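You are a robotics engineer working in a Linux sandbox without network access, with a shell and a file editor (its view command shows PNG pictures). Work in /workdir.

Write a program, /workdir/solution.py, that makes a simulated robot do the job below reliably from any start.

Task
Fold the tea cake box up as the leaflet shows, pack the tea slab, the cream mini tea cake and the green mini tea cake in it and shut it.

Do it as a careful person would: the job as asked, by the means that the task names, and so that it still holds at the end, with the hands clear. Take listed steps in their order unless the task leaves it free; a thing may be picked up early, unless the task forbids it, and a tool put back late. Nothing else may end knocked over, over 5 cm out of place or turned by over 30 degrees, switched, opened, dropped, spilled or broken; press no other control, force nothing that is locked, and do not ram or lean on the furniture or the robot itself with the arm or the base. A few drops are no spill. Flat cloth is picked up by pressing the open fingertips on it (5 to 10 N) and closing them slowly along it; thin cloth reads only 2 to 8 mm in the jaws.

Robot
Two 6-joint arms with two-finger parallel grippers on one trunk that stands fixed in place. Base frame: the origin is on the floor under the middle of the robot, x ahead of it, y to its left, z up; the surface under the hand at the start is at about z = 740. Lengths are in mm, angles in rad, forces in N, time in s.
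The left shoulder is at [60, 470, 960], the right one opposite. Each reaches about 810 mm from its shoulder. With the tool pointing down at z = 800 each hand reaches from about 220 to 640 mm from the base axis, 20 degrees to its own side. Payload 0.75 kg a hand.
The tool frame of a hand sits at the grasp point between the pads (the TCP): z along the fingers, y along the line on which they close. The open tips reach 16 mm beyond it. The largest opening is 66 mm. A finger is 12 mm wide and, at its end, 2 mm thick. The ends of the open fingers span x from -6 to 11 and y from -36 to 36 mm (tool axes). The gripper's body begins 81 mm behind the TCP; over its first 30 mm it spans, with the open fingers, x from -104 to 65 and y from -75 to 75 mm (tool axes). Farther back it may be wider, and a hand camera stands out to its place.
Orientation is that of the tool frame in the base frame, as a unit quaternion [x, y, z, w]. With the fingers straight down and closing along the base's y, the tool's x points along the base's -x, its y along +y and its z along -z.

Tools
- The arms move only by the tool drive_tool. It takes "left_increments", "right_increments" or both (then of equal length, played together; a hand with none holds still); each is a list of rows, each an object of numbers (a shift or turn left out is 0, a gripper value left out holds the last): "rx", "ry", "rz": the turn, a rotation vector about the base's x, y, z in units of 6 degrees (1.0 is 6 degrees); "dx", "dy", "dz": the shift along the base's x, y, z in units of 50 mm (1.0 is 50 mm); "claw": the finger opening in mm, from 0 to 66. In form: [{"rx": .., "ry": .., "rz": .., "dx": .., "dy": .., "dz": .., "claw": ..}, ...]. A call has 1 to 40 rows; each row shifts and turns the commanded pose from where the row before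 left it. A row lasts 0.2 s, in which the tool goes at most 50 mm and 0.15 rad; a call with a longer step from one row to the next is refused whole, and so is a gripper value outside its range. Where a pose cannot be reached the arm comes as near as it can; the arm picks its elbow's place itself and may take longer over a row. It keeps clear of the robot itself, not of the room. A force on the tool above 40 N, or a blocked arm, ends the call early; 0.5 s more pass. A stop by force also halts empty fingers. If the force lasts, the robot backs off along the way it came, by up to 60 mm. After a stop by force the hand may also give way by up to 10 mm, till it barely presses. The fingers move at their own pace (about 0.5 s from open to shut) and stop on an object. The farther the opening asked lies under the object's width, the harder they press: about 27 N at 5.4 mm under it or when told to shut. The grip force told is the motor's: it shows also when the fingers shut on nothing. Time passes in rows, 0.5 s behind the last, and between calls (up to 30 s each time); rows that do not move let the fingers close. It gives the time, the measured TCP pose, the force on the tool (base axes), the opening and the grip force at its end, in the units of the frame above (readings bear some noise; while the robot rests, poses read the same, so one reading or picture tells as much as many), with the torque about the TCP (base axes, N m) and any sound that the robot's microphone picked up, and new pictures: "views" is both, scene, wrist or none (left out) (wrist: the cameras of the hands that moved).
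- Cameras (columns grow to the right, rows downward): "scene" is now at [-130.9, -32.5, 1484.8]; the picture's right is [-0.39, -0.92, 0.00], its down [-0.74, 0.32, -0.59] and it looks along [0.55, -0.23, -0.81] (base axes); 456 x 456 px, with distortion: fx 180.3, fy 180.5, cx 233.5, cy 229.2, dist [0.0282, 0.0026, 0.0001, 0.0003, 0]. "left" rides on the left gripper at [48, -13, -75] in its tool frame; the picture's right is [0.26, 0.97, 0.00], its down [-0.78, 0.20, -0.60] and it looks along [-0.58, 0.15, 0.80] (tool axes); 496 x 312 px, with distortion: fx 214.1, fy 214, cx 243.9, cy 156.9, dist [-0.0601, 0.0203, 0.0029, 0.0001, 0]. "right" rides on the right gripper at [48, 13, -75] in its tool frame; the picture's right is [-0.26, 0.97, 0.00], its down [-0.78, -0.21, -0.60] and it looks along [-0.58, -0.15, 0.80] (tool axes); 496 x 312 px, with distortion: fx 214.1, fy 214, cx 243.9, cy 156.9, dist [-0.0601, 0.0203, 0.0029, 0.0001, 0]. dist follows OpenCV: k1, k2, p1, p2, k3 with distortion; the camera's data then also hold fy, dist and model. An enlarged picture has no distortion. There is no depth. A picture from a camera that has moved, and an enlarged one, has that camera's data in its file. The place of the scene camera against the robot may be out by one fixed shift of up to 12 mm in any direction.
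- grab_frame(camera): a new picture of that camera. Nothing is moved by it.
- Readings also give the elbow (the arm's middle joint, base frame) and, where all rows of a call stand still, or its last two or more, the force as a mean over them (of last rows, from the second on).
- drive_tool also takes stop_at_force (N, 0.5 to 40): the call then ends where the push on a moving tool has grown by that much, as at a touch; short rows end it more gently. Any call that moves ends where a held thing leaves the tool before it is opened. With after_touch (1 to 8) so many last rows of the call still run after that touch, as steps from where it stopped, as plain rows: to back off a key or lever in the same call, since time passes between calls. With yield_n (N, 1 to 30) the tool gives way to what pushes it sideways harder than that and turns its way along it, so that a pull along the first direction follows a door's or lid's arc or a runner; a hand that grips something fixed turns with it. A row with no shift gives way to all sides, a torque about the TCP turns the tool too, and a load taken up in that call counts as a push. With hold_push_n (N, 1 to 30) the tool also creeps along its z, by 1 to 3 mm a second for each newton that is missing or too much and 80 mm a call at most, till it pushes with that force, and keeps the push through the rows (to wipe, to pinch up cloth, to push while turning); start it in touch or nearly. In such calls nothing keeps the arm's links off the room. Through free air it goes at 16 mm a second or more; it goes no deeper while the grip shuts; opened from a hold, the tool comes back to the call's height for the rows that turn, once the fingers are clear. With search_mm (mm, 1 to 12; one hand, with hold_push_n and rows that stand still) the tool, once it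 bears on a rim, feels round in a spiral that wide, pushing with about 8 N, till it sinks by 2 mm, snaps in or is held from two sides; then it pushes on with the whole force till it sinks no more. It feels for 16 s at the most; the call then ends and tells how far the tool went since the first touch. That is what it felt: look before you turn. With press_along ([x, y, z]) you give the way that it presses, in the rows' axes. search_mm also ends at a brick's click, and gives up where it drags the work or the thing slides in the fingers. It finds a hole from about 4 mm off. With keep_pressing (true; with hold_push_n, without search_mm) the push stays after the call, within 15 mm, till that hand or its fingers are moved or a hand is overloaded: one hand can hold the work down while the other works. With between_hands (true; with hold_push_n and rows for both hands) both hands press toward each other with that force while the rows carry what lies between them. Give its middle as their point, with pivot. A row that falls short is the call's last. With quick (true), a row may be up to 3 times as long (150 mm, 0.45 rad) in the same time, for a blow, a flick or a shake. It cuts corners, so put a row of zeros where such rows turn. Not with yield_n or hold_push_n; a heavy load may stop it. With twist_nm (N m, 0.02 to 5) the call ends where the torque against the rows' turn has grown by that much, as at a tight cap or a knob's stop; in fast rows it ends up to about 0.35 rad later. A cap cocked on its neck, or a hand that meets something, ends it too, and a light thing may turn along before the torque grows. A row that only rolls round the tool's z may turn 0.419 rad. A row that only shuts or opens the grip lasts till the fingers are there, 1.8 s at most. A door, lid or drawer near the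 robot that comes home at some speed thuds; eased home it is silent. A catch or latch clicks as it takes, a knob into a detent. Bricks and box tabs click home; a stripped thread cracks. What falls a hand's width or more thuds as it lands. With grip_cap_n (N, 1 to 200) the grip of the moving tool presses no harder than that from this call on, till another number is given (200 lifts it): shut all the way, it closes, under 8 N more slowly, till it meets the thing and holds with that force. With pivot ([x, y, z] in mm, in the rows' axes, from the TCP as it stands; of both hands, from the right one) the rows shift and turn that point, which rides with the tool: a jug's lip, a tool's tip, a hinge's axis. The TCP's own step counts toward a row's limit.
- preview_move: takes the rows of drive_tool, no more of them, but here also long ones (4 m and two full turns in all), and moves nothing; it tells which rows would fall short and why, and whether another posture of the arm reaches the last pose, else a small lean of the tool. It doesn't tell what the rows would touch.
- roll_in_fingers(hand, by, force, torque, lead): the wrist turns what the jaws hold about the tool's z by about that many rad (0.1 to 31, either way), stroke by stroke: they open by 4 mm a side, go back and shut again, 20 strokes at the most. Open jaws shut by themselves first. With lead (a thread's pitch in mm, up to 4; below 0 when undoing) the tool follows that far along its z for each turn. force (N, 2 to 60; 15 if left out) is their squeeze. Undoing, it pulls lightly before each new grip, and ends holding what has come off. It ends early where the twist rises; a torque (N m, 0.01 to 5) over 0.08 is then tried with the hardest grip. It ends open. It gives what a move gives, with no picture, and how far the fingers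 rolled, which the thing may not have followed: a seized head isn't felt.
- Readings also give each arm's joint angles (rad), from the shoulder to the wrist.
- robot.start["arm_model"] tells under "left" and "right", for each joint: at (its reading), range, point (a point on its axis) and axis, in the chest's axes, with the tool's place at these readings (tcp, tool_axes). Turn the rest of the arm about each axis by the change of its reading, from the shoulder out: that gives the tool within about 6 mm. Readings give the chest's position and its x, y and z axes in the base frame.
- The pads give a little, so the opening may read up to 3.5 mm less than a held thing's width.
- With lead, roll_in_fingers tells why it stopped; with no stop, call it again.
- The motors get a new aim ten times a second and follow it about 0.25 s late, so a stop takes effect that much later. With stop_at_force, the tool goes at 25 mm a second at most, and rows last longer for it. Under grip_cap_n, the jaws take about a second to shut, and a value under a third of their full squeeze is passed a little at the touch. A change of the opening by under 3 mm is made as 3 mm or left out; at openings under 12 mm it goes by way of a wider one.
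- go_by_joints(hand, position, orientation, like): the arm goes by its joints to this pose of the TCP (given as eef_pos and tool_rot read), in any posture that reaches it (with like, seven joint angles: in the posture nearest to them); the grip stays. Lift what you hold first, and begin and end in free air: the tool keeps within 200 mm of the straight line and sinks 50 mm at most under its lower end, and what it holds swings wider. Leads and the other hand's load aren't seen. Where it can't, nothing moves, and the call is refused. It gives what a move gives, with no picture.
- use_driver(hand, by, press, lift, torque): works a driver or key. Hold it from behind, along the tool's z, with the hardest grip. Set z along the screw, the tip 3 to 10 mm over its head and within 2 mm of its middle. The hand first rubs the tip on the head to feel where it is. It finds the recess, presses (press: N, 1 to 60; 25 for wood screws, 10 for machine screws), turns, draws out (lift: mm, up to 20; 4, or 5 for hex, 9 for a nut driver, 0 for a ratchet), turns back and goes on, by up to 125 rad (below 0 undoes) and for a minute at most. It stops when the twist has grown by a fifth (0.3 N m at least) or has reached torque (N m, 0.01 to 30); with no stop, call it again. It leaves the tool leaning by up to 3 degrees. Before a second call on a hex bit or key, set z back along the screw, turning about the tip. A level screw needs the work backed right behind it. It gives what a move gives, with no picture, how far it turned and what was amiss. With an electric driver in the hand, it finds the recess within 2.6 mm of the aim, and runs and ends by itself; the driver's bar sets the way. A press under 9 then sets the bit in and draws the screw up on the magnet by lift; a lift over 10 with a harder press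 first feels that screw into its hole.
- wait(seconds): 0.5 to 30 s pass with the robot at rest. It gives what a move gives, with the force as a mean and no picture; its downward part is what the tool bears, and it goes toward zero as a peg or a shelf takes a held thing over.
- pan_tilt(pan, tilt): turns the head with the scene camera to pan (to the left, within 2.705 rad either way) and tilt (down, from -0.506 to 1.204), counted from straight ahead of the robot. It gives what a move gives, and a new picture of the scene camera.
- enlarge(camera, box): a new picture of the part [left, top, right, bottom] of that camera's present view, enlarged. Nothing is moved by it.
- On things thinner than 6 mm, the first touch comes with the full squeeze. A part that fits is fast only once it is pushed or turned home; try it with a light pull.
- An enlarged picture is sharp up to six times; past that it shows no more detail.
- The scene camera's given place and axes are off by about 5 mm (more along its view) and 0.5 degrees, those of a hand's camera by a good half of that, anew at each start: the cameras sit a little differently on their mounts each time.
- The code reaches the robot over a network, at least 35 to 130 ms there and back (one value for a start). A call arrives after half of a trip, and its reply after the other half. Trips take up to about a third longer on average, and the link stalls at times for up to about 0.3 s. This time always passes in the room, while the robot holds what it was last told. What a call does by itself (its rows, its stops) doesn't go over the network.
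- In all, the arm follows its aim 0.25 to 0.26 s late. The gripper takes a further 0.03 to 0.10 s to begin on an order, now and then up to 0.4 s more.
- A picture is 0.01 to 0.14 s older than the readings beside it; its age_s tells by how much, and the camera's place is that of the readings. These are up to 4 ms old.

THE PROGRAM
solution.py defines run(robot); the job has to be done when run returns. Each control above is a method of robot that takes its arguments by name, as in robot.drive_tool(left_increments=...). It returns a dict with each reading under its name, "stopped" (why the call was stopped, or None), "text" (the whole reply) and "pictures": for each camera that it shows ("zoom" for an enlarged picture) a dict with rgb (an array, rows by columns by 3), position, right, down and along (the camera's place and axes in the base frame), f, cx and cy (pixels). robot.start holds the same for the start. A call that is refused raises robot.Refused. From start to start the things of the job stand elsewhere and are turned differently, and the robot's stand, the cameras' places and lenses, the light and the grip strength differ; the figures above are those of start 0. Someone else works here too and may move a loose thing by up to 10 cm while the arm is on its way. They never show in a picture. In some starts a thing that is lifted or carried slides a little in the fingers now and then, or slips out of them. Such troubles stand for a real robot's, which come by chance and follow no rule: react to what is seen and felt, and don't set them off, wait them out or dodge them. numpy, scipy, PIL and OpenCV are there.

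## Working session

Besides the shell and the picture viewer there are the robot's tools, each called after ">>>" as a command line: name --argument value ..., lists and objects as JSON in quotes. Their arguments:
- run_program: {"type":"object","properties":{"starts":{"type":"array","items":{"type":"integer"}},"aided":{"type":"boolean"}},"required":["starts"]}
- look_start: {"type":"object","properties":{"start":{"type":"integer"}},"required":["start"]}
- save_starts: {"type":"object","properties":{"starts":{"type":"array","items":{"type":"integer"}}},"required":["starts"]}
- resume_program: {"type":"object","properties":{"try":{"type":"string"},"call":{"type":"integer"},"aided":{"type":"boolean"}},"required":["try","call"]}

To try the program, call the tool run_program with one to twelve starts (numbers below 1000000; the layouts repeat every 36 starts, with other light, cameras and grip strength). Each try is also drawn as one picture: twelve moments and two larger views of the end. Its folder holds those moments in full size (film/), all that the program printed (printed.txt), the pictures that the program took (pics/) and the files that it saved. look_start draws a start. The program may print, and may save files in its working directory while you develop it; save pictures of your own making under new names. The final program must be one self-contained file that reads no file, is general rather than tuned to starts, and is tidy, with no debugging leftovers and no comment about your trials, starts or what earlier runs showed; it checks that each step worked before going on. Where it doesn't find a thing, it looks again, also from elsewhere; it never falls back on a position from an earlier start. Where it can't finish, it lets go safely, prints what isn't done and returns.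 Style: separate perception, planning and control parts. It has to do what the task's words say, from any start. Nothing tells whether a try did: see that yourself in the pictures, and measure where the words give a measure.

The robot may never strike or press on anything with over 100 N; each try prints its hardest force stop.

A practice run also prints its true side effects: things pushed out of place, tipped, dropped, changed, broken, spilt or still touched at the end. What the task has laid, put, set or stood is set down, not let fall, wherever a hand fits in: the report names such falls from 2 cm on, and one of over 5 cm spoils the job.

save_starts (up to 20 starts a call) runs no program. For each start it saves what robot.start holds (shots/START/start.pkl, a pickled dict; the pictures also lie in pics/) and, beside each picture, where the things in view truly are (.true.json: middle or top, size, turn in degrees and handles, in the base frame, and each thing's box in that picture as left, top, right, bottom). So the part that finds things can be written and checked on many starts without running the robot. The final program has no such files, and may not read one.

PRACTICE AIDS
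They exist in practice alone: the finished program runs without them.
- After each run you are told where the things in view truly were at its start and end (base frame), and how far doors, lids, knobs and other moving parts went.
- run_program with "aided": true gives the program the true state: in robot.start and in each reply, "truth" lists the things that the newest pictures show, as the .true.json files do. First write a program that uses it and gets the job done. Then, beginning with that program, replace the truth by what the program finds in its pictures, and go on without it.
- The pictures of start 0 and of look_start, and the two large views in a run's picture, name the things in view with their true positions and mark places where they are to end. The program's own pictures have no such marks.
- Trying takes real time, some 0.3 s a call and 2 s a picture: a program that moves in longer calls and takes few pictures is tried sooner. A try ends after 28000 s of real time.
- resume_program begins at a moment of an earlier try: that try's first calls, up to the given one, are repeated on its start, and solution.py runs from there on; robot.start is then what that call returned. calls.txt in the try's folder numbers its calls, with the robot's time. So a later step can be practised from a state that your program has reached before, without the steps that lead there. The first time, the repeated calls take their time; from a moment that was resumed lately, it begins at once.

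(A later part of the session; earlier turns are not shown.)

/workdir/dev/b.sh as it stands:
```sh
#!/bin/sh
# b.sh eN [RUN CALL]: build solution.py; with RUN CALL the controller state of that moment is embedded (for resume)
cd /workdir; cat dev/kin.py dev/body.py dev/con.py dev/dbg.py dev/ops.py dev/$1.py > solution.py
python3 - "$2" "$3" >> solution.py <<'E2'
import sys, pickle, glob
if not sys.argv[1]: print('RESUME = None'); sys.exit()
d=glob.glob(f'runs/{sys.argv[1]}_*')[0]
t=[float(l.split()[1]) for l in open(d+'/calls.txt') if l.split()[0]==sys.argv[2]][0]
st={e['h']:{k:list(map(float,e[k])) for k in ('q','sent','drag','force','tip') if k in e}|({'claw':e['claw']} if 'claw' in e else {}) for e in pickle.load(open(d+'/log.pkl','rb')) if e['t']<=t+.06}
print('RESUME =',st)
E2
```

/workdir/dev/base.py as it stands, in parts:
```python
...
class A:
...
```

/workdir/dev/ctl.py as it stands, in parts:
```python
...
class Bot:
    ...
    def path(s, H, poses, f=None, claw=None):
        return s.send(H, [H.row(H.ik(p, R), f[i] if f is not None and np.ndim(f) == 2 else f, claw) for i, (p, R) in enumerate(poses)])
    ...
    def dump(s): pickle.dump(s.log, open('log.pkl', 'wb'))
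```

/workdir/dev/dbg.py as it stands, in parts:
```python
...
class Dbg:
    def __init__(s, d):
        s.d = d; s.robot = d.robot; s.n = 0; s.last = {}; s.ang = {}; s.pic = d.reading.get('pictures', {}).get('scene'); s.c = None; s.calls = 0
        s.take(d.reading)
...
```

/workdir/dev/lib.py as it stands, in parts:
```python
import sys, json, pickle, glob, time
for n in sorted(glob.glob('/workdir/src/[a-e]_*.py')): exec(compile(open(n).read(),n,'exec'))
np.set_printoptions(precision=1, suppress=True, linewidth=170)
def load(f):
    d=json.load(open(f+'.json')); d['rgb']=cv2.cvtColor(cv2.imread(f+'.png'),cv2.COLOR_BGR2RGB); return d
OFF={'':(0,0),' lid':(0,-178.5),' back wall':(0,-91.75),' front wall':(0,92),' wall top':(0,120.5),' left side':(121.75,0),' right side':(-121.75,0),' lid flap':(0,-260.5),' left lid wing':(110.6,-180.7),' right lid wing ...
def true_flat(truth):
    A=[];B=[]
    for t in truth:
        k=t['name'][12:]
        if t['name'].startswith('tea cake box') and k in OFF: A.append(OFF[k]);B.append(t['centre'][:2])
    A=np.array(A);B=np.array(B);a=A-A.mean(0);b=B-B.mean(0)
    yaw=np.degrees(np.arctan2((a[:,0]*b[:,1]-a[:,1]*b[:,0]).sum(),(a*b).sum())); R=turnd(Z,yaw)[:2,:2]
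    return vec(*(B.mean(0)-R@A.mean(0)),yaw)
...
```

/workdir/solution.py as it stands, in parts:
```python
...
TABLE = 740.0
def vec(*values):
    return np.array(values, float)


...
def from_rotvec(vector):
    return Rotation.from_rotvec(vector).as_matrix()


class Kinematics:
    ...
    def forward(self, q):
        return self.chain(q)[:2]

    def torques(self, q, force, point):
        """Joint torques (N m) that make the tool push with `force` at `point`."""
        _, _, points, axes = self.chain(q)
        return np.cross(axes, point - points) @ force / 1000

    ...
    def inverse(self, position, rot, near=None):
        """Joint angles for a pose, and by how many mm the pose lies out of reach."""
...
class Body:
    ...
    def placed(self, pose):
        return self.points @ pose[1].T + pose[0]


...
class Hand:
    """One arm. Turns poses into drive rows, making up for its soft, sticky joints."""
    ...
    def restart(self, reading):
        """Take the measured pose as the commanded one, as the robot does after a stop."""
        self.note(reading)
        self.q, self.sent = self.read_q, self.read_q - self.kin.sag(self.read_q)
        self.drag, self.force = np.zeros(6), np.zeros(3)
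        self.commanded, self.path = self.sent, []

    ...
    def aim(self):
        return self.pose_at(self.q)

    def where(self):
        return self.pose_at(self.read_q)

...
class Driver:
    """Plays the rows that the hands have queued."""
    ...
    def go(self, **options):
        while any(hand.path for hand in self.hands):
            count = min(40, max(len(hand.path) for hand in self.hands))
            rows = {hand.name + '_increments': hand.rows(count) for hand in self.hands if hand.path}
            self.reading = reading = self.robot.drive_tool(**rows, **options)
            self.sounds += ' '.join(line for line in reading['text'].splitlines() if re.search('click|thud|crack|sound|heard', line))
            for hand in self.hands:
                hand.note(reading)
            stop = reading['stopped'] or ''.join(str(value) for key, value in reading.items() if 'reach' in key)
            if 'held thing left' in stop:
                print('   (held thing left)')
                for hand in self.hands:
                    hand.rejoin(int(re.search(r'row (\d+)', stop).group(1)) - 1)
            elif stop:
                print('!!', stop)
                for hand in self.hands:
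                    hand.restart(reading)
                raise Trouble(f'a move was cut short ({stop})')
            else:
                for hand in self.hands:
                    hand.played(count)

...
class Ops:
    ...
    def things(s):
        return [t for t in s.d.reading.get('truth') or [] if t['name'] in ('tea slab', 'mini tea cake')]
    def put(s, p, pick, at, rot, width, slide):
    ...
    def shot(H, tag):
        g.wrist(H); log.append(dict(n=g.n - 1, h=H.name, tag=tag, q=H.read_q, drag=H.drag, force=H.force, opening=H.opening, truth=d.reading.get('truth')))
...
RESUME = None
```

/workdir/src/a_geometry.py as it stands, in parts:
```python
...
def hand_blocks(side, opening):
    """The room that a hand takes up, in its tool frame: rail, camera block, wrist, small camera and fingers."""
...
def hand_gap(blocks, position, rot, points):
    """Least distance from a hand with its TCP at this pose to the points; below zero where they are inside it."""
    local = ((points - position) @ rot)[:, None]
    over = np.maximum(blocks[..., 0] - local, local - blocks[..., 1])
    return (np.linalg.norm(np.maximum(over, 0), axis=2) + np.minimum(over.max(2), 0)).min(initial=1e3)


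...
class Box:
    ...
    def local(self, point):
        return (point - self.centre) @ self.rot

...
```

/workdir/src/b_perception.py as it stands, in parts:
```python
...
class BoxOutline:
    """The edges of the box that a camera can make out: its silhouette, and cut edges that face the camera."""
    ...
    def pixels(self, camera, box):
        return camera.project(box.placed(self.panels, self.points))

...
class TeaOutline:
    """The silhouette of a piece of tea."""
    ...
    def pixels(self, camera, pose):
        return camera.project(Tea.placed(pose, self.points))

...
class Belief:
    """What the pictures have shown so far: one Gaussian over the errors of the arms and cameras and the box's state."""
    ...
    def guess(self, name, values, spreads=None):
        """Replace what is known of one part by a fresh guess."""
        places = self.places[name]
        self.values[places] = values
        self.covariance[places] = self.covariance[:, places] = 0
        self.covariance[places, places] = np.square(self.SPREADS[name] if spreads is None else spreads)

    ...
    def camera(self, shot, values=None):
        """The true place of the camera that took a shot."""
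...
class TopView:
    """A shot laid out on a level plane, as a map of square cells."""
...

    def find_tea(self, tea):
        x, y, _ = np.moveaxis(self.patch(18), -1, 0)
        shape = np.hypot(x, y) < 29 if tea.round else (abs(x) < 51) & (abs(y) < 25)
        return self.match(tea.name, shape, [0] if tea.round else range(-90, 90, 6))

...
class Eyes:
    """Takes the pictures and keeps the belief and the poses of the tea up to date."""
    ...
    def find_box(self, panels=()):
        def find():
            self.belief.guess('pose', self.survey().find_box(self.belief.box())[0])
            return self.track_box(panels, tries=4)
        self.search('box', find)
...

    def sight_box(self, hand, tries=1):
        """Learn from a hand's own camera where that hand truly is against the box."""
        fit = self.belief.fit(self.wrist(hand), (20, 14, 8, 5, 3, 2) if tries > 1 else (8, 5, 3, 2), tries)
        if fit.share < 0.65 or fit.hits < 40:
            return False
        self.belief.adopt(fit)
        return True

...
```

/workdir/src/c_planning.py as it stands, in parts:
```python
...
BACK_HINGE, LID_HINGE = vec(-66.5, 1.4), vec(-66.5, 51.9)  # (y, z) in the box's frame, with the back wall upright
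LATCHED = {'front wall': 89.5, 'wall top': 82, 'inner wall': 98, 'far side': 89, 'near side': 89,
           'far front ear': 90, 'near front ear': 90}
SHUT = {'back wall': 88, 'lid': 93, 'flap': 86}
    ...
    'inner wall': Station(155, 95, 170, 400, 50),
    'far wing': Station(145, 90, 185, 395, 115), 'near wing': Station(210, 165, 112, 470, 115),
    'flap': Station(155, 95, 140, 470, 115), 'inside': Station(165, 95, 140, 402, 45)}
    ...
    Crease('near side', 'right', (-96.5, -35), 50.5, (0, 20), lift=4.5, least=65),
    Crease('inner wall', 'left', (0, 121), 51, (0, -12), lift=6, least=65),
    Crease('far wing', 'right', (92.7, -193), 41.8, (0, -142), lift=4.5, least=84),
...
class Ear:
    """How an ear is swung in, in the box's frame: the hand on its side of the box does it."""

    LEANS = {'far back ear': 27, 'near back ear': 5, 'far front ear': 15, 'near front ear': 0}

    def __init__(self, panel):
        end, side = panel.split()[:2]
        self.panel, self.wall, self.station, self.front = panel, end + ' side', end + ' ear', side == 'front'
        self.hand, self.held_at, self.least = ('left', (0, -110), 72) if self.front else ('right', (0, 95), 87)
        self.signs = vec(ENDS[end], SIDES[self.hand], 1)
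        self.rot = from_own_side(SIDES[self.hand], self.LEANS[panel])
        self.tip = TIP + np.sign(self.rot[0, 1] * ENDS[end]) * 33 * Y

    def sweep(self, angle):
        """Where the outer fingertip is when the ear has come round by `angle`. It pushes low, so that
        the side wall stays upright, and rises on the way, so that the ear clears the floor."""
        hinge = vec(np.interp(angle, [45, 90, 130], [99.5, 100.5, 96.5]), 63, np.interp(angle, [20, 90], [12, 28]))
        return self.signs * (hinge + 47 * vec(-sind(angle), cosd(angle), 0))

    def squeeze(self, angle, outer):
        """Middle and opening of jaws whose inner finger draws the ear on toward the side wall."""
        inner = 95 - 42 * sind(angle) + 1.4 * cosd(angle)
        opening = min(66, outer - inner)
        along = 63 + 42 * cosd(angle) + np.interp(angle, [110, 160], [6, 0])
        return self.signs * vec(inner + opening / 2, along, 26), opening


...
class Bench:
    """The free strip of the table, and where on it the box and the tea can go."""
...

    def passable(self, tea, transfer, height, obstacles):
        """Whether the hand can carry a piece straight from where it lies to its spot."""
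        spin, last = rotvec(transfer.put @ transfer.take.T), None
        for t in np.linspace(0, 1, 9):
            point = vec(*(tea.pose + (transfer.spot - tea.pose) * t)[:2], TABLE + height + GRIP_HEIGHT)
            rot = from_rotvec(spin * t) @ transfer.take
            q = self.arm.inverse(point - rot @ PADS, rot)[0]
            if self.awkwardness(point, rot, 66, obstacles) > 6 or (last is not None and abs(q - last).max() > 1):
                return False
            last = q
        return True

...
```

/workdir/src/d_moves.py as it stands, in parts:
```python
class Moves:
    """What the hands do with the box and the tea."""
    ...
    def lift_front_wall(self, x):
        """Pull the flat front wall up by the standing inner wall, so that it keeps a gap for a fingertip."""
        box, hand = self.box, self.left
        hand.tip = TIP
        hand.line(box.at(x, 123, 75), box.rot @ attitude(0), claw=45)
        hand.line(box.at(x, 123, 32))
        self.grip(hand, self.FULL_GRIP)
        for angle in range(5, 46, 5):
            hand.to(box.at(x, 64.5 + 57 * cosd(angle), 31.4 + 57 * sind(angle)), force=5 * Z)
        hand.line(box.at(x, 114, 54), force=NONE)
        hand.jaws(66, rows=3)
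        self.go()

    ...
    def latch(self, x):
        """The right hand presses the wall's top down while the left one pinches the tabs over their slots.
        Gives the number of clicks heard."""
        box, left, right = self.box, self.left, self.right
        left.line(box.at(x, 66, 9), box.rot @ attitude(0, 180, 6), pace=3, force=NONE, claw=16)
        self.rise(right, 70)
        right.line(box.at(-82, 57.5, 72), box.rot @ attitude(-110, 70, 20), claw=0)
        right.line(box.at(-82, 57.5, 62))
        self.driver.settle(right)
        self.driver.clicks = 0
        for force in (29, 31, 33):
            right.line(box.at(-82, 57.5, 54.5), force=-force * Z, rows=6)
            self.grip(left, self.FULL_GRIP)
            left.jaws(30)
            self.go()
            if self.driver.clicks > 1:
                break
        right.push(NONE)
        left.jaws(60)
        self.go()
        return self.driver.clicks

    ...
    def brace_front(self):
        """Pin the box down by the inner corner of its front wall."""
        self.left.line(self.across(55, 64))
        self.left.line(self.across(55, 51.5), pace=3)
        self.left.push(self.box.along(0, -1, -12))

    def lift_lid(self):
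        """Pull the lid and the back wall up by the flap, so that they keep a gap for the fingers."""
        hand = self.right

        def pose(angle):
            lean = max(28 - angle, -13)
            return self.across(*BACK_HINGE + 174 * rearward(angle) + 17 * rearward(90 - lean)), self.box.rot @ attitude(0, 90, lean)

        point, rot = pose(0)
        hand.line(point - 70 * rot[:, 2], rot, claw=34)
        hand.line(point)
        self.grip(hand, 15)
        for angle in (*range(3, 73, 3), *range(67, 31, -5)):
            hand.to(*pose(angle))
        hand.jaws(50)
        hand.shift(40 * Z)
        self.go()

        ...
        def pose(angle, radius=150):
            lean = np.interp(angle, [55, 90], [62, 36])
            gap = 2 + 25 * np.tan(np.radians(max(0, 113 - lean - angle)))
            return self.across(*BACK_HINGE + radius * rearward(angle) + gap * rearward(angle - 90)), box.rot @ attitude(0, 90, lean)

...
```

```bash
cd /workdir && sed -i 's/self.across(55, 64)/self.across(53, 64)/; s/self.across(55, 51.5)/self.across(53, 51.5)/' src/d_moves.py && mv dev/b.sh dev/dbg.py dev/dry.py dev/old/ 
cat > dev/debug.py <<'EOF'


# ===== debug layer (development only) =====
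import base64, inspect, json, pickle, sys, time as _time
np.set_printoptions(precision=1, suppress=True, linewidth=200)
SHORT = {'left side': 'FS', 'right side': 'NS', 'left front ear': 'Ffe', 'right front ear': 'Nfe', 'left back ear': 'Fbe', 'right back ear': 'Nbe', 'front wall': 'fw', 'wall top': 'top', 'inner wall': 'inn', 'back wall': 'bw', 'lid': 'lid', 'left lid wing': 'Fw', 'right lid wing': 'Nw', 'lid flap': 'flap'}
MINE = dict(zip(['far side', 'near side', 'far front ear', 'near front ear', 'far back ear', 'near back ear', 'front wall', 'wall top', 'inner wall', 'back wall', 'lid', 'far wing', 'near wing', 'flap'], SHORT.values()))
class D:
    log = open('log.txt', 'w', buffering=1); calls = 0; t = 0; ang = {}; last = {}; box = None; teas = []; n = 0; job = None; reading = {}; rgb = None; heard = ''
def say(*a, loud=False):
    print(f'{D.calls:3d}', *a, file=D.log)
    if loud: print(f'{D.calls:3d}', *a)
def take_truth(r):
    teas = []
    for t in r.get('truth') or []:
        if t['name'] == 'tea cake box': D.box = vec(*t['centre'][:2], (t['yaw'] % 360) - 180); D.tilt = t.get('tilt')
        elif 'now' in t and t['name'][13:] in SHORT: D.ang[SHORT[t['name'][13:]]] = t['now']
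        elif t['name'] in ('tea slab', 'mini tea cake'): teas.append((t['name'], vec(*t['centre']), t.get('yaw')))
    if teas: D.teas = teas
def changes():
    out = []
    for k, v in D.ang.items():
        if abs(v - D.last.get(k, 0)) > .9: out.append(f'{k}={v:.0f}'); D.last[k] = v
    if D.box is not None and (abs(D.box - D.last.get('box', 0)).max() > 1.5 or D.tilt): out.append(f'box={D.box.astype(int).tolist()}' + (f' TILT {D.tilt}' if D.tilt else '')); D.last['box'] = D.box
    out.append(D.heard); D.heard = ''
    return ' '.join(out)
class Proxy:
    def __init__(s, robot): s.robot = robot; s.start = robot.start; s.Refused = robot.Refused; take_truth(robot.start)
    def __getattr__(s, name):
        def call(**k):
            D.calls += 1
            r = getattr(s.robot, name)(**k); D.t = r.get('time', D.t); take_truth(r)
            if name == 'drive_tool': D.reading = r
            if r.get('heard'): D.heard += f" HEARD {r['heard']}"
            if r.get('stopped'): say('STOP', r['stopped'][:110], loud='held thing' not in r['stopped'])
            for p in (r.get('pictures') or {}).values(): D.rgb = p['rgb']
            return r
        return call
def caller():
    f = sys._getframe(2); names = []
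    while f and len(names) < 2:
        if f.f_code.co_name not in ('go', 'achieve', '<lambda>', 'reached', 'done', 'find', 'search'): names.append(f.f_code.co_name)
        f = f.f_back
    return '<'.join(names)
_go = Driver.go
def go(self, **o):
    moved = [h for h in self.hands if h.path]
    if not moved: return
    try: _go(self, **o)
    finally:
        b = self.hands[0].belief.box()
        say(caller(), *[f"{h.name[0].upper()}{b.local(h.where()[0]).round().astype(int).tolist()} e{-h.lag() @ b.rot} F{np.round(D.reading[h.name + '_force']).astype(int).tolist()} o{h.opening:.0f}".replace(', ', ',') for h in moved], changes())
Driver.go = go
def draw(pixels, marks, tag):
    k = 2 if D.rgb.shape[1] < 600 else 1
    im = cv2.resize(np.uint8(D.rgb)[..., ::-1], None, fx=k, fy=k, interpolation=cv2.INTER_CUBIC)
    for u, m in zip(pixels, marks): cv2.circle(im, tuple(np.round((u + .5) * k - .5).astype(int).tolist()), 1, (0, 255, 0) if m else (255, 0, 0), -1)
    cv2.imwrite(f'o{D.calls:03d}_{tag}.jpg', im, [cv2.IMWRITE_JPEG_QUALITY, 85])
_fit = Belief.fit
def fit(self, shot, reaches, tries=1):
    f = _fit(self, shot, reaches, tries); D.fit = f; D.shot = shot
    return f
Belief.fit = fit
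def watch_box(name):
    old = getattr(Eyes, name)
    def new(self, *a, **k):
        t0 = _time.process_time(); ok = old(self, *a, **k); f, b = D.fit, self.belief
        box, cam = b.box(f.values), b.camera(D.shot, f.values); o = BoxOutline(cam, box); draw(o.pixels(cam, box), o.rim, D.shot.source)
        panels = a[0] if name == 'track_box' and a else ()
        say(f"  {name}<{caller()} {'ok' if ok else 'FAIL'} share {f.share:.2f} hits {f.hits} pose {box.pose}" + (f' err {box.pose - D.box}' if D.box is not None else ''),
            *[f'{MINE[p]}={box.folds[p]:.0f}' + (f'({D.ang[MINE[p]]:.0f})' if MINE[p] in D.ang else '') for p in dict.fromkeys(panels)], f'{_time.process_time() - t0:.1f}s', changes())
        return ok
    setattr(Eyes, name, new)
watch_box('track_box'); watch_box('sight_box')
_Fit = Fit.__init__
def Fit_init(self, *a, **k):
    _Fit(self, *a, **k); D.fits = getattr(D, 'fits', [])[-5:] + [self]
Fit.__init__ = Fit_init
_track_tea = Eyes.track_tea
def track_tea(self, tea, shot, *a):
    before = tea.pose; ok = _track_tea(self, tea, shot, *a); f = max(D.fits, key=lambda f: f.merit); cam = self.belief.camera(shot)
    o = TeaOutline(tea, cam, f.values); draw(o.pixels(cam, f.values), [0] * 999, 'tea')
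    true = min(D.teas, key=lambda t: np.linalg.norm(t[1][:2] - f.values[:2])) if D.teas else None
    say(f"  track_tea<{caller()} {tea.name} {shot.source} {'ok' if ok else 'FAIL'} share {f.share:.2f} hits {f.hits} pose {f.values} shift {f.values - before}" + (f' true {true[1]} {true[2]}' if true else ''))
    return ok
Eyes.track_tea = track_tea
_find_tea = TopView.find_tea
def find_tea(self, tea):
    r = _find_tea(self, tea); say('  find_tea', tea.name, r[0], f'{r[1]:.2f}'); return r
TopView.find_tea = find_tea
_transfer = Bench.transfer
def transfer(self, tea, spots, *a):
    t0 = _time.process_time(); r = _transfer(self, tea, spots, *a)
    show = lambda rot: f'facing {np.degrees(np.arctan2(-rot[1, 0], -rot[0, 0])):.0f} lean {np.degrees(np.arccos(-rot[2, 2])):.0f}'
    say('  transfer', tea.name, tea.pose, len(spots), r and f'{show(r.take)} -> {r.spot} {show(r.put)}', f'{_time.process_time() - t0:.1f}s'); return r
Bench.transfer = transfer
_withdraw = Moves.withdraw
def withdraw(self):
    say('TROUBLE', sys.exc_info()[1], loud=True); _withdraw(self)
Moves.withdraw = withdraw
def snapshot(job):
    return dict(values=job.belief.values, cov=job.belief.covariance, bench=job.bench and dict(job.bench.__dict__, arm=None, fixtures=None), teas=[t.pose for t in job.teas], unsure=job.moves.driver.unsure,
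                hands=[{k: getattr(h, k) for k in ('q', 'drag', 'force', 'commanded', 'queued', 'tip')} for h in job.moves.hands], calls=D.calls)
def restore(job, s):
    job.belief.values, job.belief.covariance = s['values'], s['cov']; job.moves.driver.unsure = s['unsure']
    job.bench = Bench(s['bench']['clutter']); job.bench.edge, job.bench.back = s['bench']['edge'], s['bench']['back']
    for t, p in zip(job.teas, s['teas']): t.pose = p
    for h, v in zip(job.moves.hands, s['hands']): h.__dict__.update(v)
_steps = Job.steps
def steps(job):
    def watched(k, what, step):
        def run(*a):
            pickle.dump(snapshot(job), open(f'step{k:02d}.pkl', 'wb')); say(f'=== {k} {what} t={D.t:.0f}'); c = D.calls
            step(*a)
            if k == 0: say('bench', job.bench.edge, job.bench.back, 'box', job.belief['pose'], loud=True)
        return run
    D.job = job; out = [(what, watched(k, what, step), *rest) for k, (what, step, *rest) in enumerate(_steps(job))]
    if RESUME: restore(job, pickle.loads(base64.b64decode(RESUME)))
    return out[FIRST:LAST + 1]
Job.steps = steps
_run = run
def run(robot):
    if RESUME: D.calls = pickle.loads(base64.b64decode(RESUME))['calls']
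    try: _run(Proxy(robot))
    finally:
        if D.job: pickle.dump(snapshot(D.job), open(f'step{LAST + 1:02d}.pkl', 'wb'))
        say(f'end t={D.t:.0f}', D.job and ' '.join(f'{MINE[k]}={v:.0f}' for k, v in D.job.box.folds.items() if k != 'floor'), loud=True)
EOF
cat > dev/b.py <<'EOF'
#!/usr/bin/env python3
# b.py final | b.py [-l LAST] [-r RUNDIR FIRST] [-x extra.py] : builds solution.py
import sys, glob, base64, pickle
a = sys.argv[1:]
s = ''.join(open(f).read() for f in sorted(glob.glob('/workdir/src/[a-e]_*.py')))
if a != ['final']:
    opt = lambda k, n=1: a[a.index(k) + n] if k in a else None
    first, resume = 0, None
    if '-r' in a:
        d = glob.glob(f'/workdir/runs/{opt("-r")}*')[0]; first = int(opt('-r', 2)); raw = open(f'{d}/step{first:02d}.pkl', 'rb').read()
        resume = base64.b64encode(raw).decode(); print('resume', d.split('/')[-1], 'at call', pickle.loads(raw)['calls'])
    s += open('/workdir/dev/debug.py').read() + f'FIRST, LAST, RESUME = {first}, {opt("-l") or 98}, {resume!r}\n'
    if '-x' in a: s += open(opt('-x')).read()
open('/workdir/solution.py', 'w').write(s)
EOF
chmod +x dev/b.py
cat > dev/dry.py <<'EOF'
# dry run with a perfect kinematic robot and perfect eyes: checks reach, clearances and code errors.  dry.py START... [-v]
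import sys; sys.path.insert(0, '/workdir/dev')
from lib import *
LAY = {0: (595, 230), 1: (635, 230), 2: (700, 295), 3: (640, 235), 4: (580, 230), 5: (535, 230), 6: (640, 250), 7: (690, 285), 8: (525, 230), 9: (695, 290), 10: (545, 230), 11: (695, 295)}
class Fake:
    class Refused(Exception): pass
    def __init__(s, n):
        s.start = pickle.load(open(f'/workdir/shots/{n}/start.pkl', 'rb')); s.t = 0; s.calls = 0; s.r = dict(s.start, stopped=None)
        d = json.load(open(f'/workdir/shots/{n}/pics/000_scene.true.json')); s.truth = d if isinstance(d, list) else d.get('things', d)
    def drive_tool(s, **k):
        s.calls += 1; s.r = dict(s.r)
        for h, g in SIDES.items():
            rows = k.get(h + '_increments') or []
            p = np.array(s.r[h + '_eef_pos'], float); R = Rotation.from_quat(s.r[h + '_tool_rot']); q = np.array(s.r[h + '_joint angles'])[Hand.JOINTS]
            for w in rows:
                p = p + 50 * np.array([w.get(a, 0) for a in ('dx', 'dy', 'dz')]); R = Rotation.from_rotvec(np.radians(6) * np.array([w.get(a, 0) for a in ('rx', 'ry', 'rz')])) * R
                q = Arm(g).inverse(p, R.as_matrix(), q)[0]
                if 'claw' in w: s.r[h + '_opening'] = w['claw']
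            s.r[h + '_eef_pos'] = p; s.r[h + '_tool_rot'] = R.as_quat(); s.r[h + '_joint angles'] = np.insert(q, 2, 0)
            if rows: n = len(rows)
        s.t += n * .2 + .6; return s.r
    def pan_tilt(s, **k): return s.r
Hand.SLACK = Hand.SLACK * 0; Arm.sag = lambda s, q: 0 * q
REAL = Hand.STIFFNESS; Hand.STIFFNESS = Hand.STIFFNESS * 1e6
def count(r=True):
    def f(*a, **k): F.pics += 1; return r
    return f
Eyes.track_box = Eyes.sight_box = Eyes.track_tea = Eyes.refind_tea = count(); Eyes.wrist = lambda *a: None
Eyes.find_box = lambda s, p=(): s.belief.guess('pose', F.pose)
def find_tea(s, *teas):
    for t, p in zip(teas, F.teas): t.pose = p
Eyes.find_tea = find_tea
class View:
    def not_table(s, *a):
        g = TopView.GRID.reshape(-1, 2); return g[(g[:, 0] >= F.back) | (g[:, 0] <= F.edge) | (g[:, 1] < -540)]
Eyes.survey = lambda s: View()
def after(name, f):
    old = getattr(Moves, name)
    def new(s, *a, **k):
        r = old(s, *a, **k); v = f(s, *a); return r if v is None else v
    setattr(Moves, name, new)
after('push_over', lambda s, h, o, c, *a: s.belief.guess(c.panel, {'flap': 58, 'inner wall': 85}.get(c.panel, 80 if 'side' in c.panel else 93)))
after('pinch_ear', lambda s, h, e: s.belief.guess(e.panel, 93)); after('latch', lambda s, x: 2); after('drag', lambda s, h, g: F.moves.append(g.round().astype(int).tolist()))
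Moves.holds = lambda s, t: True
def points(blocks):
    return np.vstack([np.stack(np.meshgrid(*[np.linspace(a, b, 2 + int((b - a) / 30)) for a, b in blk]), -1).reshape(-1, 3) for blk in blocks])
_step, _go = Hand.step, Driver.go
def step(self, q, force=None, claw=None):
    n = len(self.path); _step(self, q, force, claw); self.claw = claw if claw is not None else getattr(self, 'claw', 66)
    cmd = q + self.arm.torques(q, self.force, self.aim()[0]) / REAL + vec(0, .012 - .03, 0, 0, 0, 0)
    self.trace = getattr(self, 'trace', []) + [(q, self.claw, min((cmd - Arm.LIMITS[:, 0]).min(), (Arm.LIMITS[:, 1] - cmd).min()))] * (len(self.path) - n)
def go(self, **o):
    T = [getattr(h, 'trace', []) or [(h.q, getattr(h, 'claw', 66), 1)] for h in self.hands]
    if any(h.path for h in self.hands):
        m = dict.fromkeys(('hands', 'plate', 'J5', 'stand', 'room', 'card'), 1e3); box = self.hands[0].belief.box(); E = box.placed(EDGE_PANELS, EDGE_POINTS); E = E[E[:, 2] > TABLE + 8]
        for i in range(0, max(map(len, T))):
            S = [t[min(i, len(t) - 1)] for t in T]
            B = [hand_blocks(h.side, s[1]) for h, s in zip(self.hands, S)]; P = [h.arm.forward(s[0]) for h, s in zip(self.hands, S)]
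            pts = [PTS(h.side, round(s[1] / 6) * 6) @ p[1].T + p[0] for h, s, p in zip(self.hands, S, P)]; A = np.vstack(pts)
            if np.linalg.norm(P[0][0] - P[1][0]) < 350: m['hands'] = min(m['hands'], hand_gap(B[0], *P[0], pts[1]), hand_gap(B[1], *P[1], pts[0]))
            m['plate'] = min(m['plate'], np.maximum(A[:, 0] - 185, A[:, 2] - 833).min()); m['stand'] = min(m['stand'], np.maximum(F.back - A[:, 0] + .15 * (A[:, 2] - TABLE), A[:, 2] - 1010).min())
            m['J5'] = min(m['J5'], *[np.degrees(abs(s[0][4])) for h, s in zip(self.hands, S) if h.path]); m['room'] = min(m['room'], *[s[2] * 100 for s in S])
            for b, p in zip(B, P):
                if len(E) and p[0][2] < 900: m['card'] = min(m['card'], hand_gap(b[:4], *p, E))
        w = [f'{n}={v:.0f}' for (n, v), lim in zip(m.items(), (15, 10, 12, 10, 5, 8)) if v < lim]
        f = sys._getframe(1); names = []
        while len(names) < 2:
            if f.f_code.co_name not in ('go', 'new', 'achieve', 'reached'): names.append(f.f_code.co_name)
            f = f.f_back
        if w: F.warn.append(f"{F.k}:{'<'.join(names)} {' '.join(w)}")
    for h in self.hands: h.trace = []
    _go(self, **o)
import functools
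PTS = functools.cache(lambda side, o: points(hand_blocks(side, o)))
Hand.step, Driver.go = step, go
_w = Moves.withdraw
def withdraw(s): print('   TROUBLE step', F.k, sys.exc_info()[1]); [setattr(h, 'trace', []) for h in s.hands]; _w(s)
Moves.withdraw = withdraw
_t = Bench.transfer
def transfer(s, tea, spots, *a):
    r = _t(s, tea, spots, *a); show = lambda rot: f'f{np.degrees(np.arctan2(-rot[1, 0], -rot[0, 0])):.0f} l{np.degrees(np.arccos(-rot[2, 2])):.0f}'
    if '-v' in sys.argv or not r: print('   transfer', tea.name, tea.pose[:3], len(spots), r and f'{show(r.take)} -> {r.spot[:3]} {show(r.put)}')
    return r
Bench.transfer = transfer
_s = Job.steps
def steps(job):
    def w(k, st):
        def f(*a): F.k = k; st(*a)
        return f
    return [(what, w(k, st), *r) for k, (what, st, *r) in enumerate(_s(job))]
Job.steps = steps; Job.TRIES = 2
if __name__ == '__main__':
  for n in [int(v) for v in sys.argv[1:] if v[0] != '-']:
    F = Fake(n); F.back, F.edge = LAY[n]; F.pose = true_flat(F.truth); F.pics = 0; F.warn = []; F.moves = []
    T = [t for t in F.truth if t['name'] == 'tea slab'] + [t for t in F.truth if t['name'] == 'mini tea cake']
    F.teas = [vec(*t['centre'][:2], t['yaw'], TABLE) for t in T]
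    F.teas += [vec(400, -440, 0, TABLE), vec(500, -440, 0, TABLE)][:3 - len(T)]
    print('== layout', n, F.pose); run(F); print('   calls', F.calls, 'pics', F.pics, f'time {F.t:.0f}', F.moves); print('   ', '; '.join(dict.fromkeys(F.warn)))
EOF
time python3 dev/dry.py 5 -v
```

```text
== layout 5 [393.7 103.8  -2.9]
   transfer tea slab [ 381. -268.  155.] 5 f-25 l12 -> [ 340. -307.    0.] f0 l12
   TROUBLE step 8 the right hand cannot reach [281.  95. 812.]
   TROUBLE step 8 the right hand cannot reach [281.  95. 812.]
   TROUBLE step 8 the right hand cannot reach [281.  95. 812.]
Stopped, because the right hand cannot reach [281.  95. 812.]. Not done: roll the front wall over the ears; fold the far wing; fold the near wing; fold the flap; pack the tea slab; pack the cream cake; pack the green cake; shut the lid
   calls 136 pics 59 time 441 [[330, 55, 0], [416, 55, 0], [343, 55, 0], [393, 55, 0], [358, 50, 0]]
    1:touch_down<try_fold stand=5; 1:bite<pry stand=5; 1:pry<try_fold stand=5; 1:bite<push_over stand=5; 7:confirm<pin hands=15; 7:pin<try_fold hands=14; 7:touch_down<try_fold hands=13; 7:bite<pry hands=5; 7:pry<try_fold hands=5; 7:pry<try_fold hands=10; 7:try_fold<fold hands=14; 7:push_over<try_fold hands=2; 7:push_over<try_fold hands=4
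real	0m15.011s
user	0m14.558s
sys	0m0.328s
```

```bash
cd /workdir && sed -i "s/attitude(-110, 70, 20)/attitude(-85, 65, 20)/" src/d_moves.py && sed -i "s/Crease('inner wall', 'left', (0, 121), 51, (0, -12)/Crease('inner wall', 'left', (30, 121), 51, (10, -40)/" src/c_planning.py && (python3 dev/dry.py 5 0 1 2 3 4 -v > /tmp/d1.txt 2>&1 & python3 dev/dry.py 6 7 8 9 10 11 -v > /tmp/d2.txt 2>&1; wait; cat /tmp/d1.txt /tmp/d2.txt | cut -c1-900)
```

```text
== layout 5 [393.7 103.8  -2.9]
   transfer tea slab [ 381. -268.  155.] 5 f-25 l12 -> [ 340. -307.    0.] f0 l12
   transfer tea slab [ 340. -307.    0.] 1 f180 l0 -> [396.   9.   0.] f180 l0
   transfer tea slab [ 340. -307.    0.] 1 f180 l0 -> [396.   9.   0.] f180 l0
   transfer cream cake [ 490. -294.  -36.] 1 f-150 l20 -> [425.5  64.    0. ] f-105 l20
   transfer cream cake [ 490. -294.  -36.] 1 f-150 l20 -> [425.5  64.    0. ] f-105 l20
   transfer green cake [ 350. -437.  154.] 1 f-15 l12 -> [350.5  64.    0. ] f-60 l12
   transfer green cake [ 350. -437.  154.] 1 f-15 l12 -> [350.5  64.    0. ] f-60 l12
The box is folded, packed and shut.
   calls 225 pics 95 time 724 [[330, 55, 0], [416, 55, 0], [343, 55, 0], [393, 55, 0], [358, 50, 0], [343, 115, 0], [403, 115, 0], [388, 115, 0], [388, 45, 0]]
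    1:touch_down<try_fold stand=5; 1:bite<pry stand=5; 1:pry<try_fold stand=5; 1:bite<push_over stand=5; 7:pin<try_fold hands=14; 7:touch_down<try_fold hands=14; 7:bite<pry hands=7; 7:pry<try_fold hands=5; 7:pry<try_fold hands=9; 8:park<build_front hands=8; 9:touch_down<try_fold stand=5; 9:bite<pry stand=5; 9:pry<try_fold stand=5; 9:bite<push_over stand=5; 10:touch_down<try_fold J5=10; 10:bite<pry J5=10; 10:pry<try_fold J5=11; 10:pry<try_fold J5=10; 10:bite<push_over J5=10; 10:push_over<try_fold J5=11; 11:push_over<try_fold hands=0; 11:push_over<try_fold hands=2
== layout 0 [318.4  71.9  -0.1]
   transfer tea slab [ 495. -240.  -43.] 5 f137 l20 -> [ 400. -407.    0.] f0 l20
   transfer tea slab [ 400. -407.    0.] 1 f180 l12 -> [402.   9.   0.] f180 l12
   transfer tea slab [ 400. -407.    0.] 1 f180 l12 -> [402.   9.   0.] f180 l12
   transfer cream cake [ 328. -299.  177.] 1 f-75 l20 -> [431.5  64.    0. ] f-105 l20
   transfer cream cake [ 328. -299.  177.] 1 f-75 l20 -> [431.5  64.    0. ] f-105 l20
   transfer green cake [ 514. -337.   97.] 1 f-135 l12 -> [356.5  64.    0. ] f-60 l12
   transfer green cake [ 514. -337.   97.] 1 f-135 l12 -> [356.5  64.    0. ] f-60 l12
The box is folded, packed and shut.
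   calls 213 pics 86 time 690 [[318, 55, 0], [416, 55, 0], [392, 55, 0], [387, 115, 0], [403, 115, 0], [394, 45, 0]]
    7:pin<try_fold hands=14 room=3; 7:touch_down<try_fold hands=14; 7:bite<pry hands=7 room=4; 7:pry<try_fold hands=5; 7:pry<try_fold hands=9 room=3; 8:park<build_front hands=9; 10:touch_down<try_fold J5=10; 10:bite<pry J5=10; 10:pry<try_fold J5=11; 10:pry<try_fold J5=10; 10:bite<push_over J5=10; 10:push_over<try_fold J5=11; 11:push_over<try_fold hands=0; 11:push_over<try_fold hands=2
== layout 1 [454.7 256.9 -38.1]
   transfer green cake [ 542. -185. -139.] 5 f-105 l20 -> [ 520. -307.    0.] f-105 l20
   transfer cream cake [ 320. -108.  -62.] 5 f0 l20 -> [ 340. -307.    0.] f0 l20
   transfer tea slab [436. -70.  70.] 5 f-110 l20 -> [ 430. -407.    0.] f0 l20
   TROUBLE step 1 the right hand cannot reach [356. -84. 743.]
   TROUBLE step 1 the right hand cannot reach [356. -84. 743.]
   TROUBLE step 1 the right hand cannot reach [356. -84. 743.]
Stopped, because the right hand cannot reach [356. -84. 743.]. Not done: fold the far side wall; fold the near side wall; fold the far back ear in; fold the far front ear in; fold the near back ear in; fold the near front ear in; crease the inner wall; roll the front wall over the ears; fold the far wing; fold the near wing; fold the flap; pack the tea slab; pack the cream cake; pack the green cake; shut the lid
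   calls 61 pics 29 time 191 []
    
== layout 2 [490.9 215.7 -14.6]
   transfer tea slab [ 582. -244.   73.] 5 f-107 l20 -> [ 512. -407.    0.] f0 l20
   transfer cream cake [ 412. -170. -122.] 5 f105 l20 -> [ 362. -307.    0.] f105 l20
   transfer tea slab [ 512. -407.    0.] 1 f180 l12 -> [402.5   9.    0. ] f180 l12
   transfer tea slab [ 512. -407.    0.] 1 f180 l12 -> [402.5   9.    0. ] f180 l12
   transfer cream cake [ 362. -307.    0.] 1 f-90 l20 -> [432.  64.   0.] f-105 l20
   transfer cream cake [ 362. -307.    0.] 1 f-90 l20 -> [432.  64.   0.] f-105 l20
   transfer green cake [ 465. -300.  -17.] 1 f-60 l12 -> [357.  64.   0.] f-60 l12
   transfer green cake [ 465. -300.  -17.] 1 f-60 l12 -> [357.  64.   0.] f-60 l12
The box is folded, packed and shut.
   calls 224 pics 89 time 719 [[364, 55, 0], [474, 55, 0], [392, 55, 0], [388, 115, 0], [464, 115, 0], [394, 45, 0]]
    7:pin<try_fold hands=14 room=3; 7:touch_down<try_fold hands=14; 7:bite<pry hands=7 room=4; 7:pry<try_fold hands=5; 7:pry<try_fold hands=9 room=3; 8:park<build_front hands=9; 11:push_over<try_fold hands=0; 11:push_over<try_fold hands=2
== layout 3 [415.3 173.7 -22.3]
   transfer tea slab [ 553. -247.  -30.] 5 f150 l20 -> [ 520. -382.    0.] f180 l20
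   transfer green cake [ 396. -168. -106.] 5 f-45 l20 -> [ 340. -382.    0.] f-45 l20
   transfer tea slab [ 520. -382.    0.] 1 f180 l12 -> [402.   9.   0.] f180 l12
   transfer tea slab [ 520. -382.    0.] 1 f180 l12 -> [402.   9.   0.] f180 l12
   transfer cream cake [ 418. -305.   19.] 1 f-105 l20 -> [431.5  64.    0. ] f-105 l20
   transfer cream cake [ 418. -305.   19.] 1 f-105 l20 -> [431.5  64.    0. ] f-105 l20
   transfer green cake [ 340. -382.    0.] 1 f-60 l12 -> [356.5  64.    0. ] f-60 l12
   transfer green cake [ 340. -382.    0.] 1 f-60 l12 -> [356.5  64.    0. ] f-60 l12
The box is folded, packed and shut.
   calls 225 pics 89 time 715 [[364, 55, 0], [416, 55, 0], [392, 55, 0], [387, 115, 0], [405, 115, 0], [394, 45, 0]]
    7:pin<try_fold hands=14 room=3; 7:touch_down<try_fold hands=14; 7:bite<pry hands=7 room=4; 7:pry<try_fold hands=5; 7:pry<try_fold hands=9 room=3; 8:park<build_front hands=9; 10:touch_down<try_fold J5=10; 10:bite<pry J5=10; 10:pry<try_fold J5=11; 10:pry<try_fold J5=10; 10:bite<push_over J5=10; 10:push_over<try_fold J5=11; 11:push_over<try_fold hands=0; 11:push_over<try_fold hands=2
== layout 4 [359.   79.1  30.3]
   transfer cream cake [ 359. -229.   10.] 5 f30 l20 -> [ 400. -432.    0.] f30 l20
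   transfer tea slab [ 457. -324.  -74.] 1 f106 l12 -> [402.   9.   0.] f180 l12
   transfer tea slab [ 457. -324.  -74.] 1 f106 l12 -> [402.   9.   0.] f180 l12
   transfer cream cake [ 400. -432.    0.] 1 f-15 l20 -> [431.5  64.    0. ] f-105 l20
   transfer cream cake [ 400. -432.    0.] 1 f-15 l20 -> [431.5  64.    0. ] f-105 l20
   transfer green cake [ 323. -350.  165.] 1 f-60 l12 -> [356.5  64.    0. ] f-60 l12
   transfer green cake [ 323. -350.  165.] 1 f-60 l12 -> [356.5  64.    0. ] f-60 l12
The box is folded, packed and shut.
   calls 213 pics 86 time 684 [[359, 55, 0], [416, 55, 0], [387, 55, 0], [387, 115, 0], [403, 115, 0], [394, 45, 0]]
    1:drag<station room=4; 1:park<station room=3; 7:pin<try_fold hands=14 room=5; 7:touch_down<try_fold hands=14; 7:bite<pry hands=7 room=5; 7:pry<try_fold hands=5; 7:pry<try_fold hands=9 room=5; 8:park<build_front hands=9; 9:touch_down<try_fold stand=6; 9:bite<pry stand=6; 9:pry<try_fold stand=6; 9:bite<push_over stand=6; 10:touch_down<try_fold J5=10; 10:bite<pry J5=10; 10:pry<try_fold J5=11; 10:pry<try_fold J5=10; 10:bite<push_over J5=10; 10:push_over<try_fold J5=11; 11:push_over<try_fold hands=0; 11:push_over<try_fold hands=2
== layout 6 [416.9 108.4 -26. ]
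   transfer green cake [ 354. -275.   87.] 5 f0 l20 -> [ 340. -307.    0.] f0 l20
   transfer tea slab [ 578. -226.  -85.] 5 f92 l17 -> [ 520. -307.    0.] f180 l12
   transfer cream cake [ 441. -216.   14.] 5 f90 l20 -> [ 430. -407.    0.] f90 l20
   transfer tea slab [ 520. -307.    0.] 1 f180 l12 -> [402.   9.   0.] f180 l12
   transfer tea slab [ 520. -307.    0.] 1 f180 l12 -> [402.   9.   0.] f180 l12
   transfer cream cake [ 430. -407.    0.] 1 f-30 l20 -> [431.5  64.    0. ] f-105 l20
   transfer cream cake [ 430. -407.    0.] 1 f-30 l20 -> [431.5  64.    0. ] f-105 l20
   transfer green cake [ 340. -307.    0.] 1 f-60 l12 -> [356.5  64.    0. ] f-60 l12
   transfer green cake [ 340. -307.    0.] 1 f-60 l12 -> [356.5  64.    0. ] f-60 l12
The box is folded, packed and shut.
   calls 236 pics 92 time 744 [[364, 55, 0], [431, 55, 0], [392, 55, 0], [387, 115, 0], [421, 115, 0], [394, 45, 0]]
    1:station<try_fold J5=10; 1:drag<station J5=9; 1:park<station J5=11; 7:pin<try_fold hands=14 room=3; 7:touch_down<try_fold hands=14; 7:bite<pry hands=7 room=4; 7:pry<try_fold hands=5; 7:pry<try_fold hands=9 room=3; 8:park<build_front hands=9; 10:touch_down<try_fold J5=11; 10:bite<pry J5=11; 10:pry<try_fold J5=11; 10:bite<push_over J5=11; 11:push_over<try_fold hands=0; 11:push_over<try_fold hands=2
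== layout 7 [488.2 251.2 -25.8]
   transfer green cake [ 472. -234.   89.] 5 f105 l20 -> [ 474. -307.    0.] f105 l20
   transfer tea slab [ 592. -128.  126.] 5 f-54 l12 -> [ 534. -407.    0.] f-0 l0
   transfer cream cake [ 374. -105.  113.] 5 f-60 l20 -> [ 354. -307.    0.] f-60 l20
   transfer tea slab [ 534. -407.    0.] 1 f0 l20 -> [402.   9.   0.] f0 l20
   transfer tea slab [ 534. -407.    0.] 1 f0 l20 -> [402.   9.   0.] f0 l20
   transfer cream cake [ 354. -307.    0.] 1 f-75 l20 -> [431.5  64.    0. ] f-105 l20
   transfer cream cake [ 354. -307.    0.] 1 f-75 l20 -> [431.5  64.    0. ] f-105 l20
   transfer green cake [ 474. -307.    0.] 1 f-60 l12 -> [356.5  64.    0. ] f-60 l12
   transfer green cake [ 474. -307.    0.] 1 f-60 l12 -> [356.5  64.    0. ] f-60 l12
The box is folded, packed and shut.
   calls 234 pics 92 time 730 [[364, 55, 0], [467, 55, 0], [392, 55, 0], [387, 115, 0], [457, 115, 0], [394, 45, 0]]
    1:drag<station J5=11; 1:park<station J5=11; 7:pin<try_fold hands=14 room=3; 7:touch_down<try_fold hands=14; 7:bite<pry hands=7 room=4; 7:pry<try_fold hands=5; 7:pry<try_fold hands=9 room=3; 8:park<build_front hands=9; 11:push_over<try_fold hands=0; 11:push_over<try_fold hands=2
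== layout 8 [343. 135.  -1.]
   transfer tea slab [ 426. -229.  161.] 5 f161 l20 -> [ 340. -432.    0.] f0 l20
   transfer green cake [ 311. -215.  135.] 4 f120 l20 -> [ 430. -357.    0.] f135 l20
   transfer tea slab [ 340. -432.    0.] 1 f-0 l0 -> [388.   9.   0.] f-0 l0
   transfer tea slab [ 340. -432.    0.] 1 f-0 l0 -> [388.   9.   0.] f-0 l0
   transfer cream cake [ 356. -328.    5.] 1 f-30 l20 -> [417.5  64.    0. ] f-105 l20
   transfer cream cake [ 356. -328.    5.] 1 f-30 l20 -> [417.5  64.    0. ] f-105 l20
   transfer green cake [ 430. -357.    0.] 1 f-90 l12 -> [342.5  64.    0. ] f-60 l12
   transfer green cake [ 430. -357.    0.] 1 f-90 l12 -> [342.5  64.    0. ] f-60 l12
The box is folded, packed and shut.
   calls 235 pics 98 time 756 [[322, 55, 0], [412, 55, 0], [336, 55, 0], [393, 55, 0], [350, 50, 0], [336, 115, 0], [403, 115, 0], [380, 115, 0], [380, 45, 0]]
    1:touch_down<try_fold stand=3; 1:bite<pry stand=3; 1:pry<try_fold stand=3; 1:bite<push_over stand=3; 7:pin<try_fold hands=14; 7:touch_down<try_fold hands=14; 7:bite<pry hands=7; 7:pry<try_fold hands=5; 7:pry<try_fold hands=9; 8:park<build_front hands=7; 9:touch_down<try_fold stand=1; 9:bite<pry stand=1; 9:pry<try_fold stand=9; 9:pry<try_fold stand=1; 9:bite<push_over stand=1; 9:push_over<try_fold stand=9; 10:touch_down<try_fold J5=10; 10:bite<pry J5=10; 10:pry<try_fold J5=11; 10:pry<try_fold J5=10; 10:bite<push_over J5=10; 10:push_over<try_fold J5=11; 11:push_over<try_fold hands=0; 11:push_over<try_fold hands=2; 12:park<pack stand=8
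== layout 9 [495.  192.7 -15.2]
   transfer tea slab [ 622. -257.  -94.] 5 f86 l12 -> [ 538. -307.    0.] f-0 l0
   transfer cream cake [ 388. -219.  121.] 5 f0 l20 -> [ 388. -307.    0.] f0 l20
   transfer green cake [ 609. -146.  171.] 5 f-135 l20 -> [ 538. -407.    0.] f-150 l20
   transfer tea slab [ 538. -307.    0.] 1 f180 l12 -> [402.   9.   0.] f180 l12
   transfer tea slab [ 538. -307.    0.] 1 f180 l12 -> [402.   9.   0.] f180 l12
   transfer cream cake [ 388. -307.    0.] 1 f-90 l20 -> [431.5  64.    0. ] f-105 l20
   transfer cream cake [ 388. -307.    0.] 1 f-90 l20 -> [431.5  64.    0. ] f-105 l20
   transfer green cake [ 538. -407.    0.] 1 f-45 l12 -> [356.5  64.    0. ] f-60 l12
   transfer green cake [ 538. -407.    0.] 1 f-45 l12 -> [356.5  64.    0. ] f-60 l12
The box is folded, packed and shut.
   calls 235 pics 92 time 738 [[364, 55, 0], [471, 55, 0], [392, 55, 0], [387, 115, 0], [461, 115, 0], [394, 45, 0]]
    7:pin<try_fold hands=14 room=3; 7:touch_down<try_fold hands=14; 7:bite<pry hands=7 room=4; 7:pry<try_fold hands=5; 7:pry<try_fold hands=9 room=3; 8:park<build_front hands=9; 11:push_over<try_fold hands=0; 11:push_over<try_fold hands=2
== layout 10 [324.9 215.8  15. ]
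   transfer green cake [ 364. -249. -134.] 5 f30 l20 -> [ 370. -307.    0.] f30 l20
   transfer cream cake [ 336. -123.   90.] 5 f-15 l20 -> [ 340. -407.    0.] f-15 l20
   transfer tea slab [ 450. -114. -164.] 5 f-164 l12 -> [ 460. -357.    0.] f180 l12
   transfer tea slab [ 460. -357.    0.] 1 f180 l12 -> [402.   9.   0.] f180 l12
   transfer tea slab [ 460. -357.    0.] 1 f180 l12 -> [402.   9.   0.] f180 l12
   transfer cream cake [ 340. -407.    0.] 1 f-30 l20 -> [431.5  64.    0. ] f-105 l20
   transfer cream cake [ 340. -407.    0.] 1 f-30 l20 -> [431.5  64.    0. ] f-105 l20
   transfer green cake [ 370. -307.    0.] 1 f-60 l12 -> [356.5  64.    0. ] f-60 l12
   transfer green cake [ 370. -307.    0.] 1 f-60 l12 -> [356.5  64.    0. ] f-60 l12
The box is folded, packed and shut.
   calls 245 pics 98 time 774 [[325, 55, 0], [416, 55, 0], [355, 55, 0], [393, 55, 0], [370, 50, 0], [355, 115, 0], [403, 115, 0], [394, 45, 0]]
    7:pin<try_fold hands=14; 7:touch_down<try_fold hands=14; 7:bite<pry hands=7; 7:pry<try_fold hands=5; 7:pry<try_fold hands=9; 8:park<build_front hands=8; 9:touch_down<try_fold stand=3; 9:bite<pry stand=3; 9:pry<try_fold stand=3; 9:bite<push_over stand=3; 10:touch_down<try_fold J5=10; 10:bite<pry J5=10; 10:pry<try_fold J5=11; 10:pry<try_fold J5=10; 10:bite<push_over J5=10; 10:push_over<try_fold J5=11; 11:push_over<try_fold hands=0; 11:push_over<try_fold hands=2
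== layout 11 [443.9 121.5 -19.1]
   transfer tea slab [ 574. -230.  118.] 5 f-62 l12 -> [ 392. -332.    0.] f0 l12
   transfer cream cake [ 407. -229.   10.] 5 f0 l20 -> [ 392. -432.    0.] f0 l20
   transfer tea slab [ 392. -332.    0.] 1 f180 l12 -> [402.5   9.    0. ] f180 l12
   transfer tea slab [ 392. -332.    0.] 1 f180 l12 -> [402.5   9.    0. ] f180 l12
   transfer cream cake [ 392. -432.    0.] 1 f-15 l20 -> [432.  64.   0.] f-105 l20
   transfer cream cake [ 392. -432.    0.] 1 f-15 l20 -> [432.  64.   0.] f-105 l20
   transfer green cake [ 532. -381. -172.] 1 f-60 l12 -> [357.  64.   0.] f-60 l12
   transfer green cake [ 532. -381. -172.] 1 f-60 l12 -> [357.  64.   0.] f-60 l12
The box is folded, packed and shut.
   calls 224 pics 89 time 713 [[364, 55, 0], [474, 55, 0], [392, 55, 0], [388, 115, 0], [464, 115, 0], [394, 45, 0]]
    7:pin<try_fold hands=14 room=3; 7:touch_down<try_fold hands=14; 7:bite<pry hands=7 room=4; 7:pry<try_fold hands=5; 7:pry<try_fold hands=9 room=3; 8:park<build_front hands=9; 11:push_over<try_fold hands=0; 11:push_over<try_fold hands=2
```

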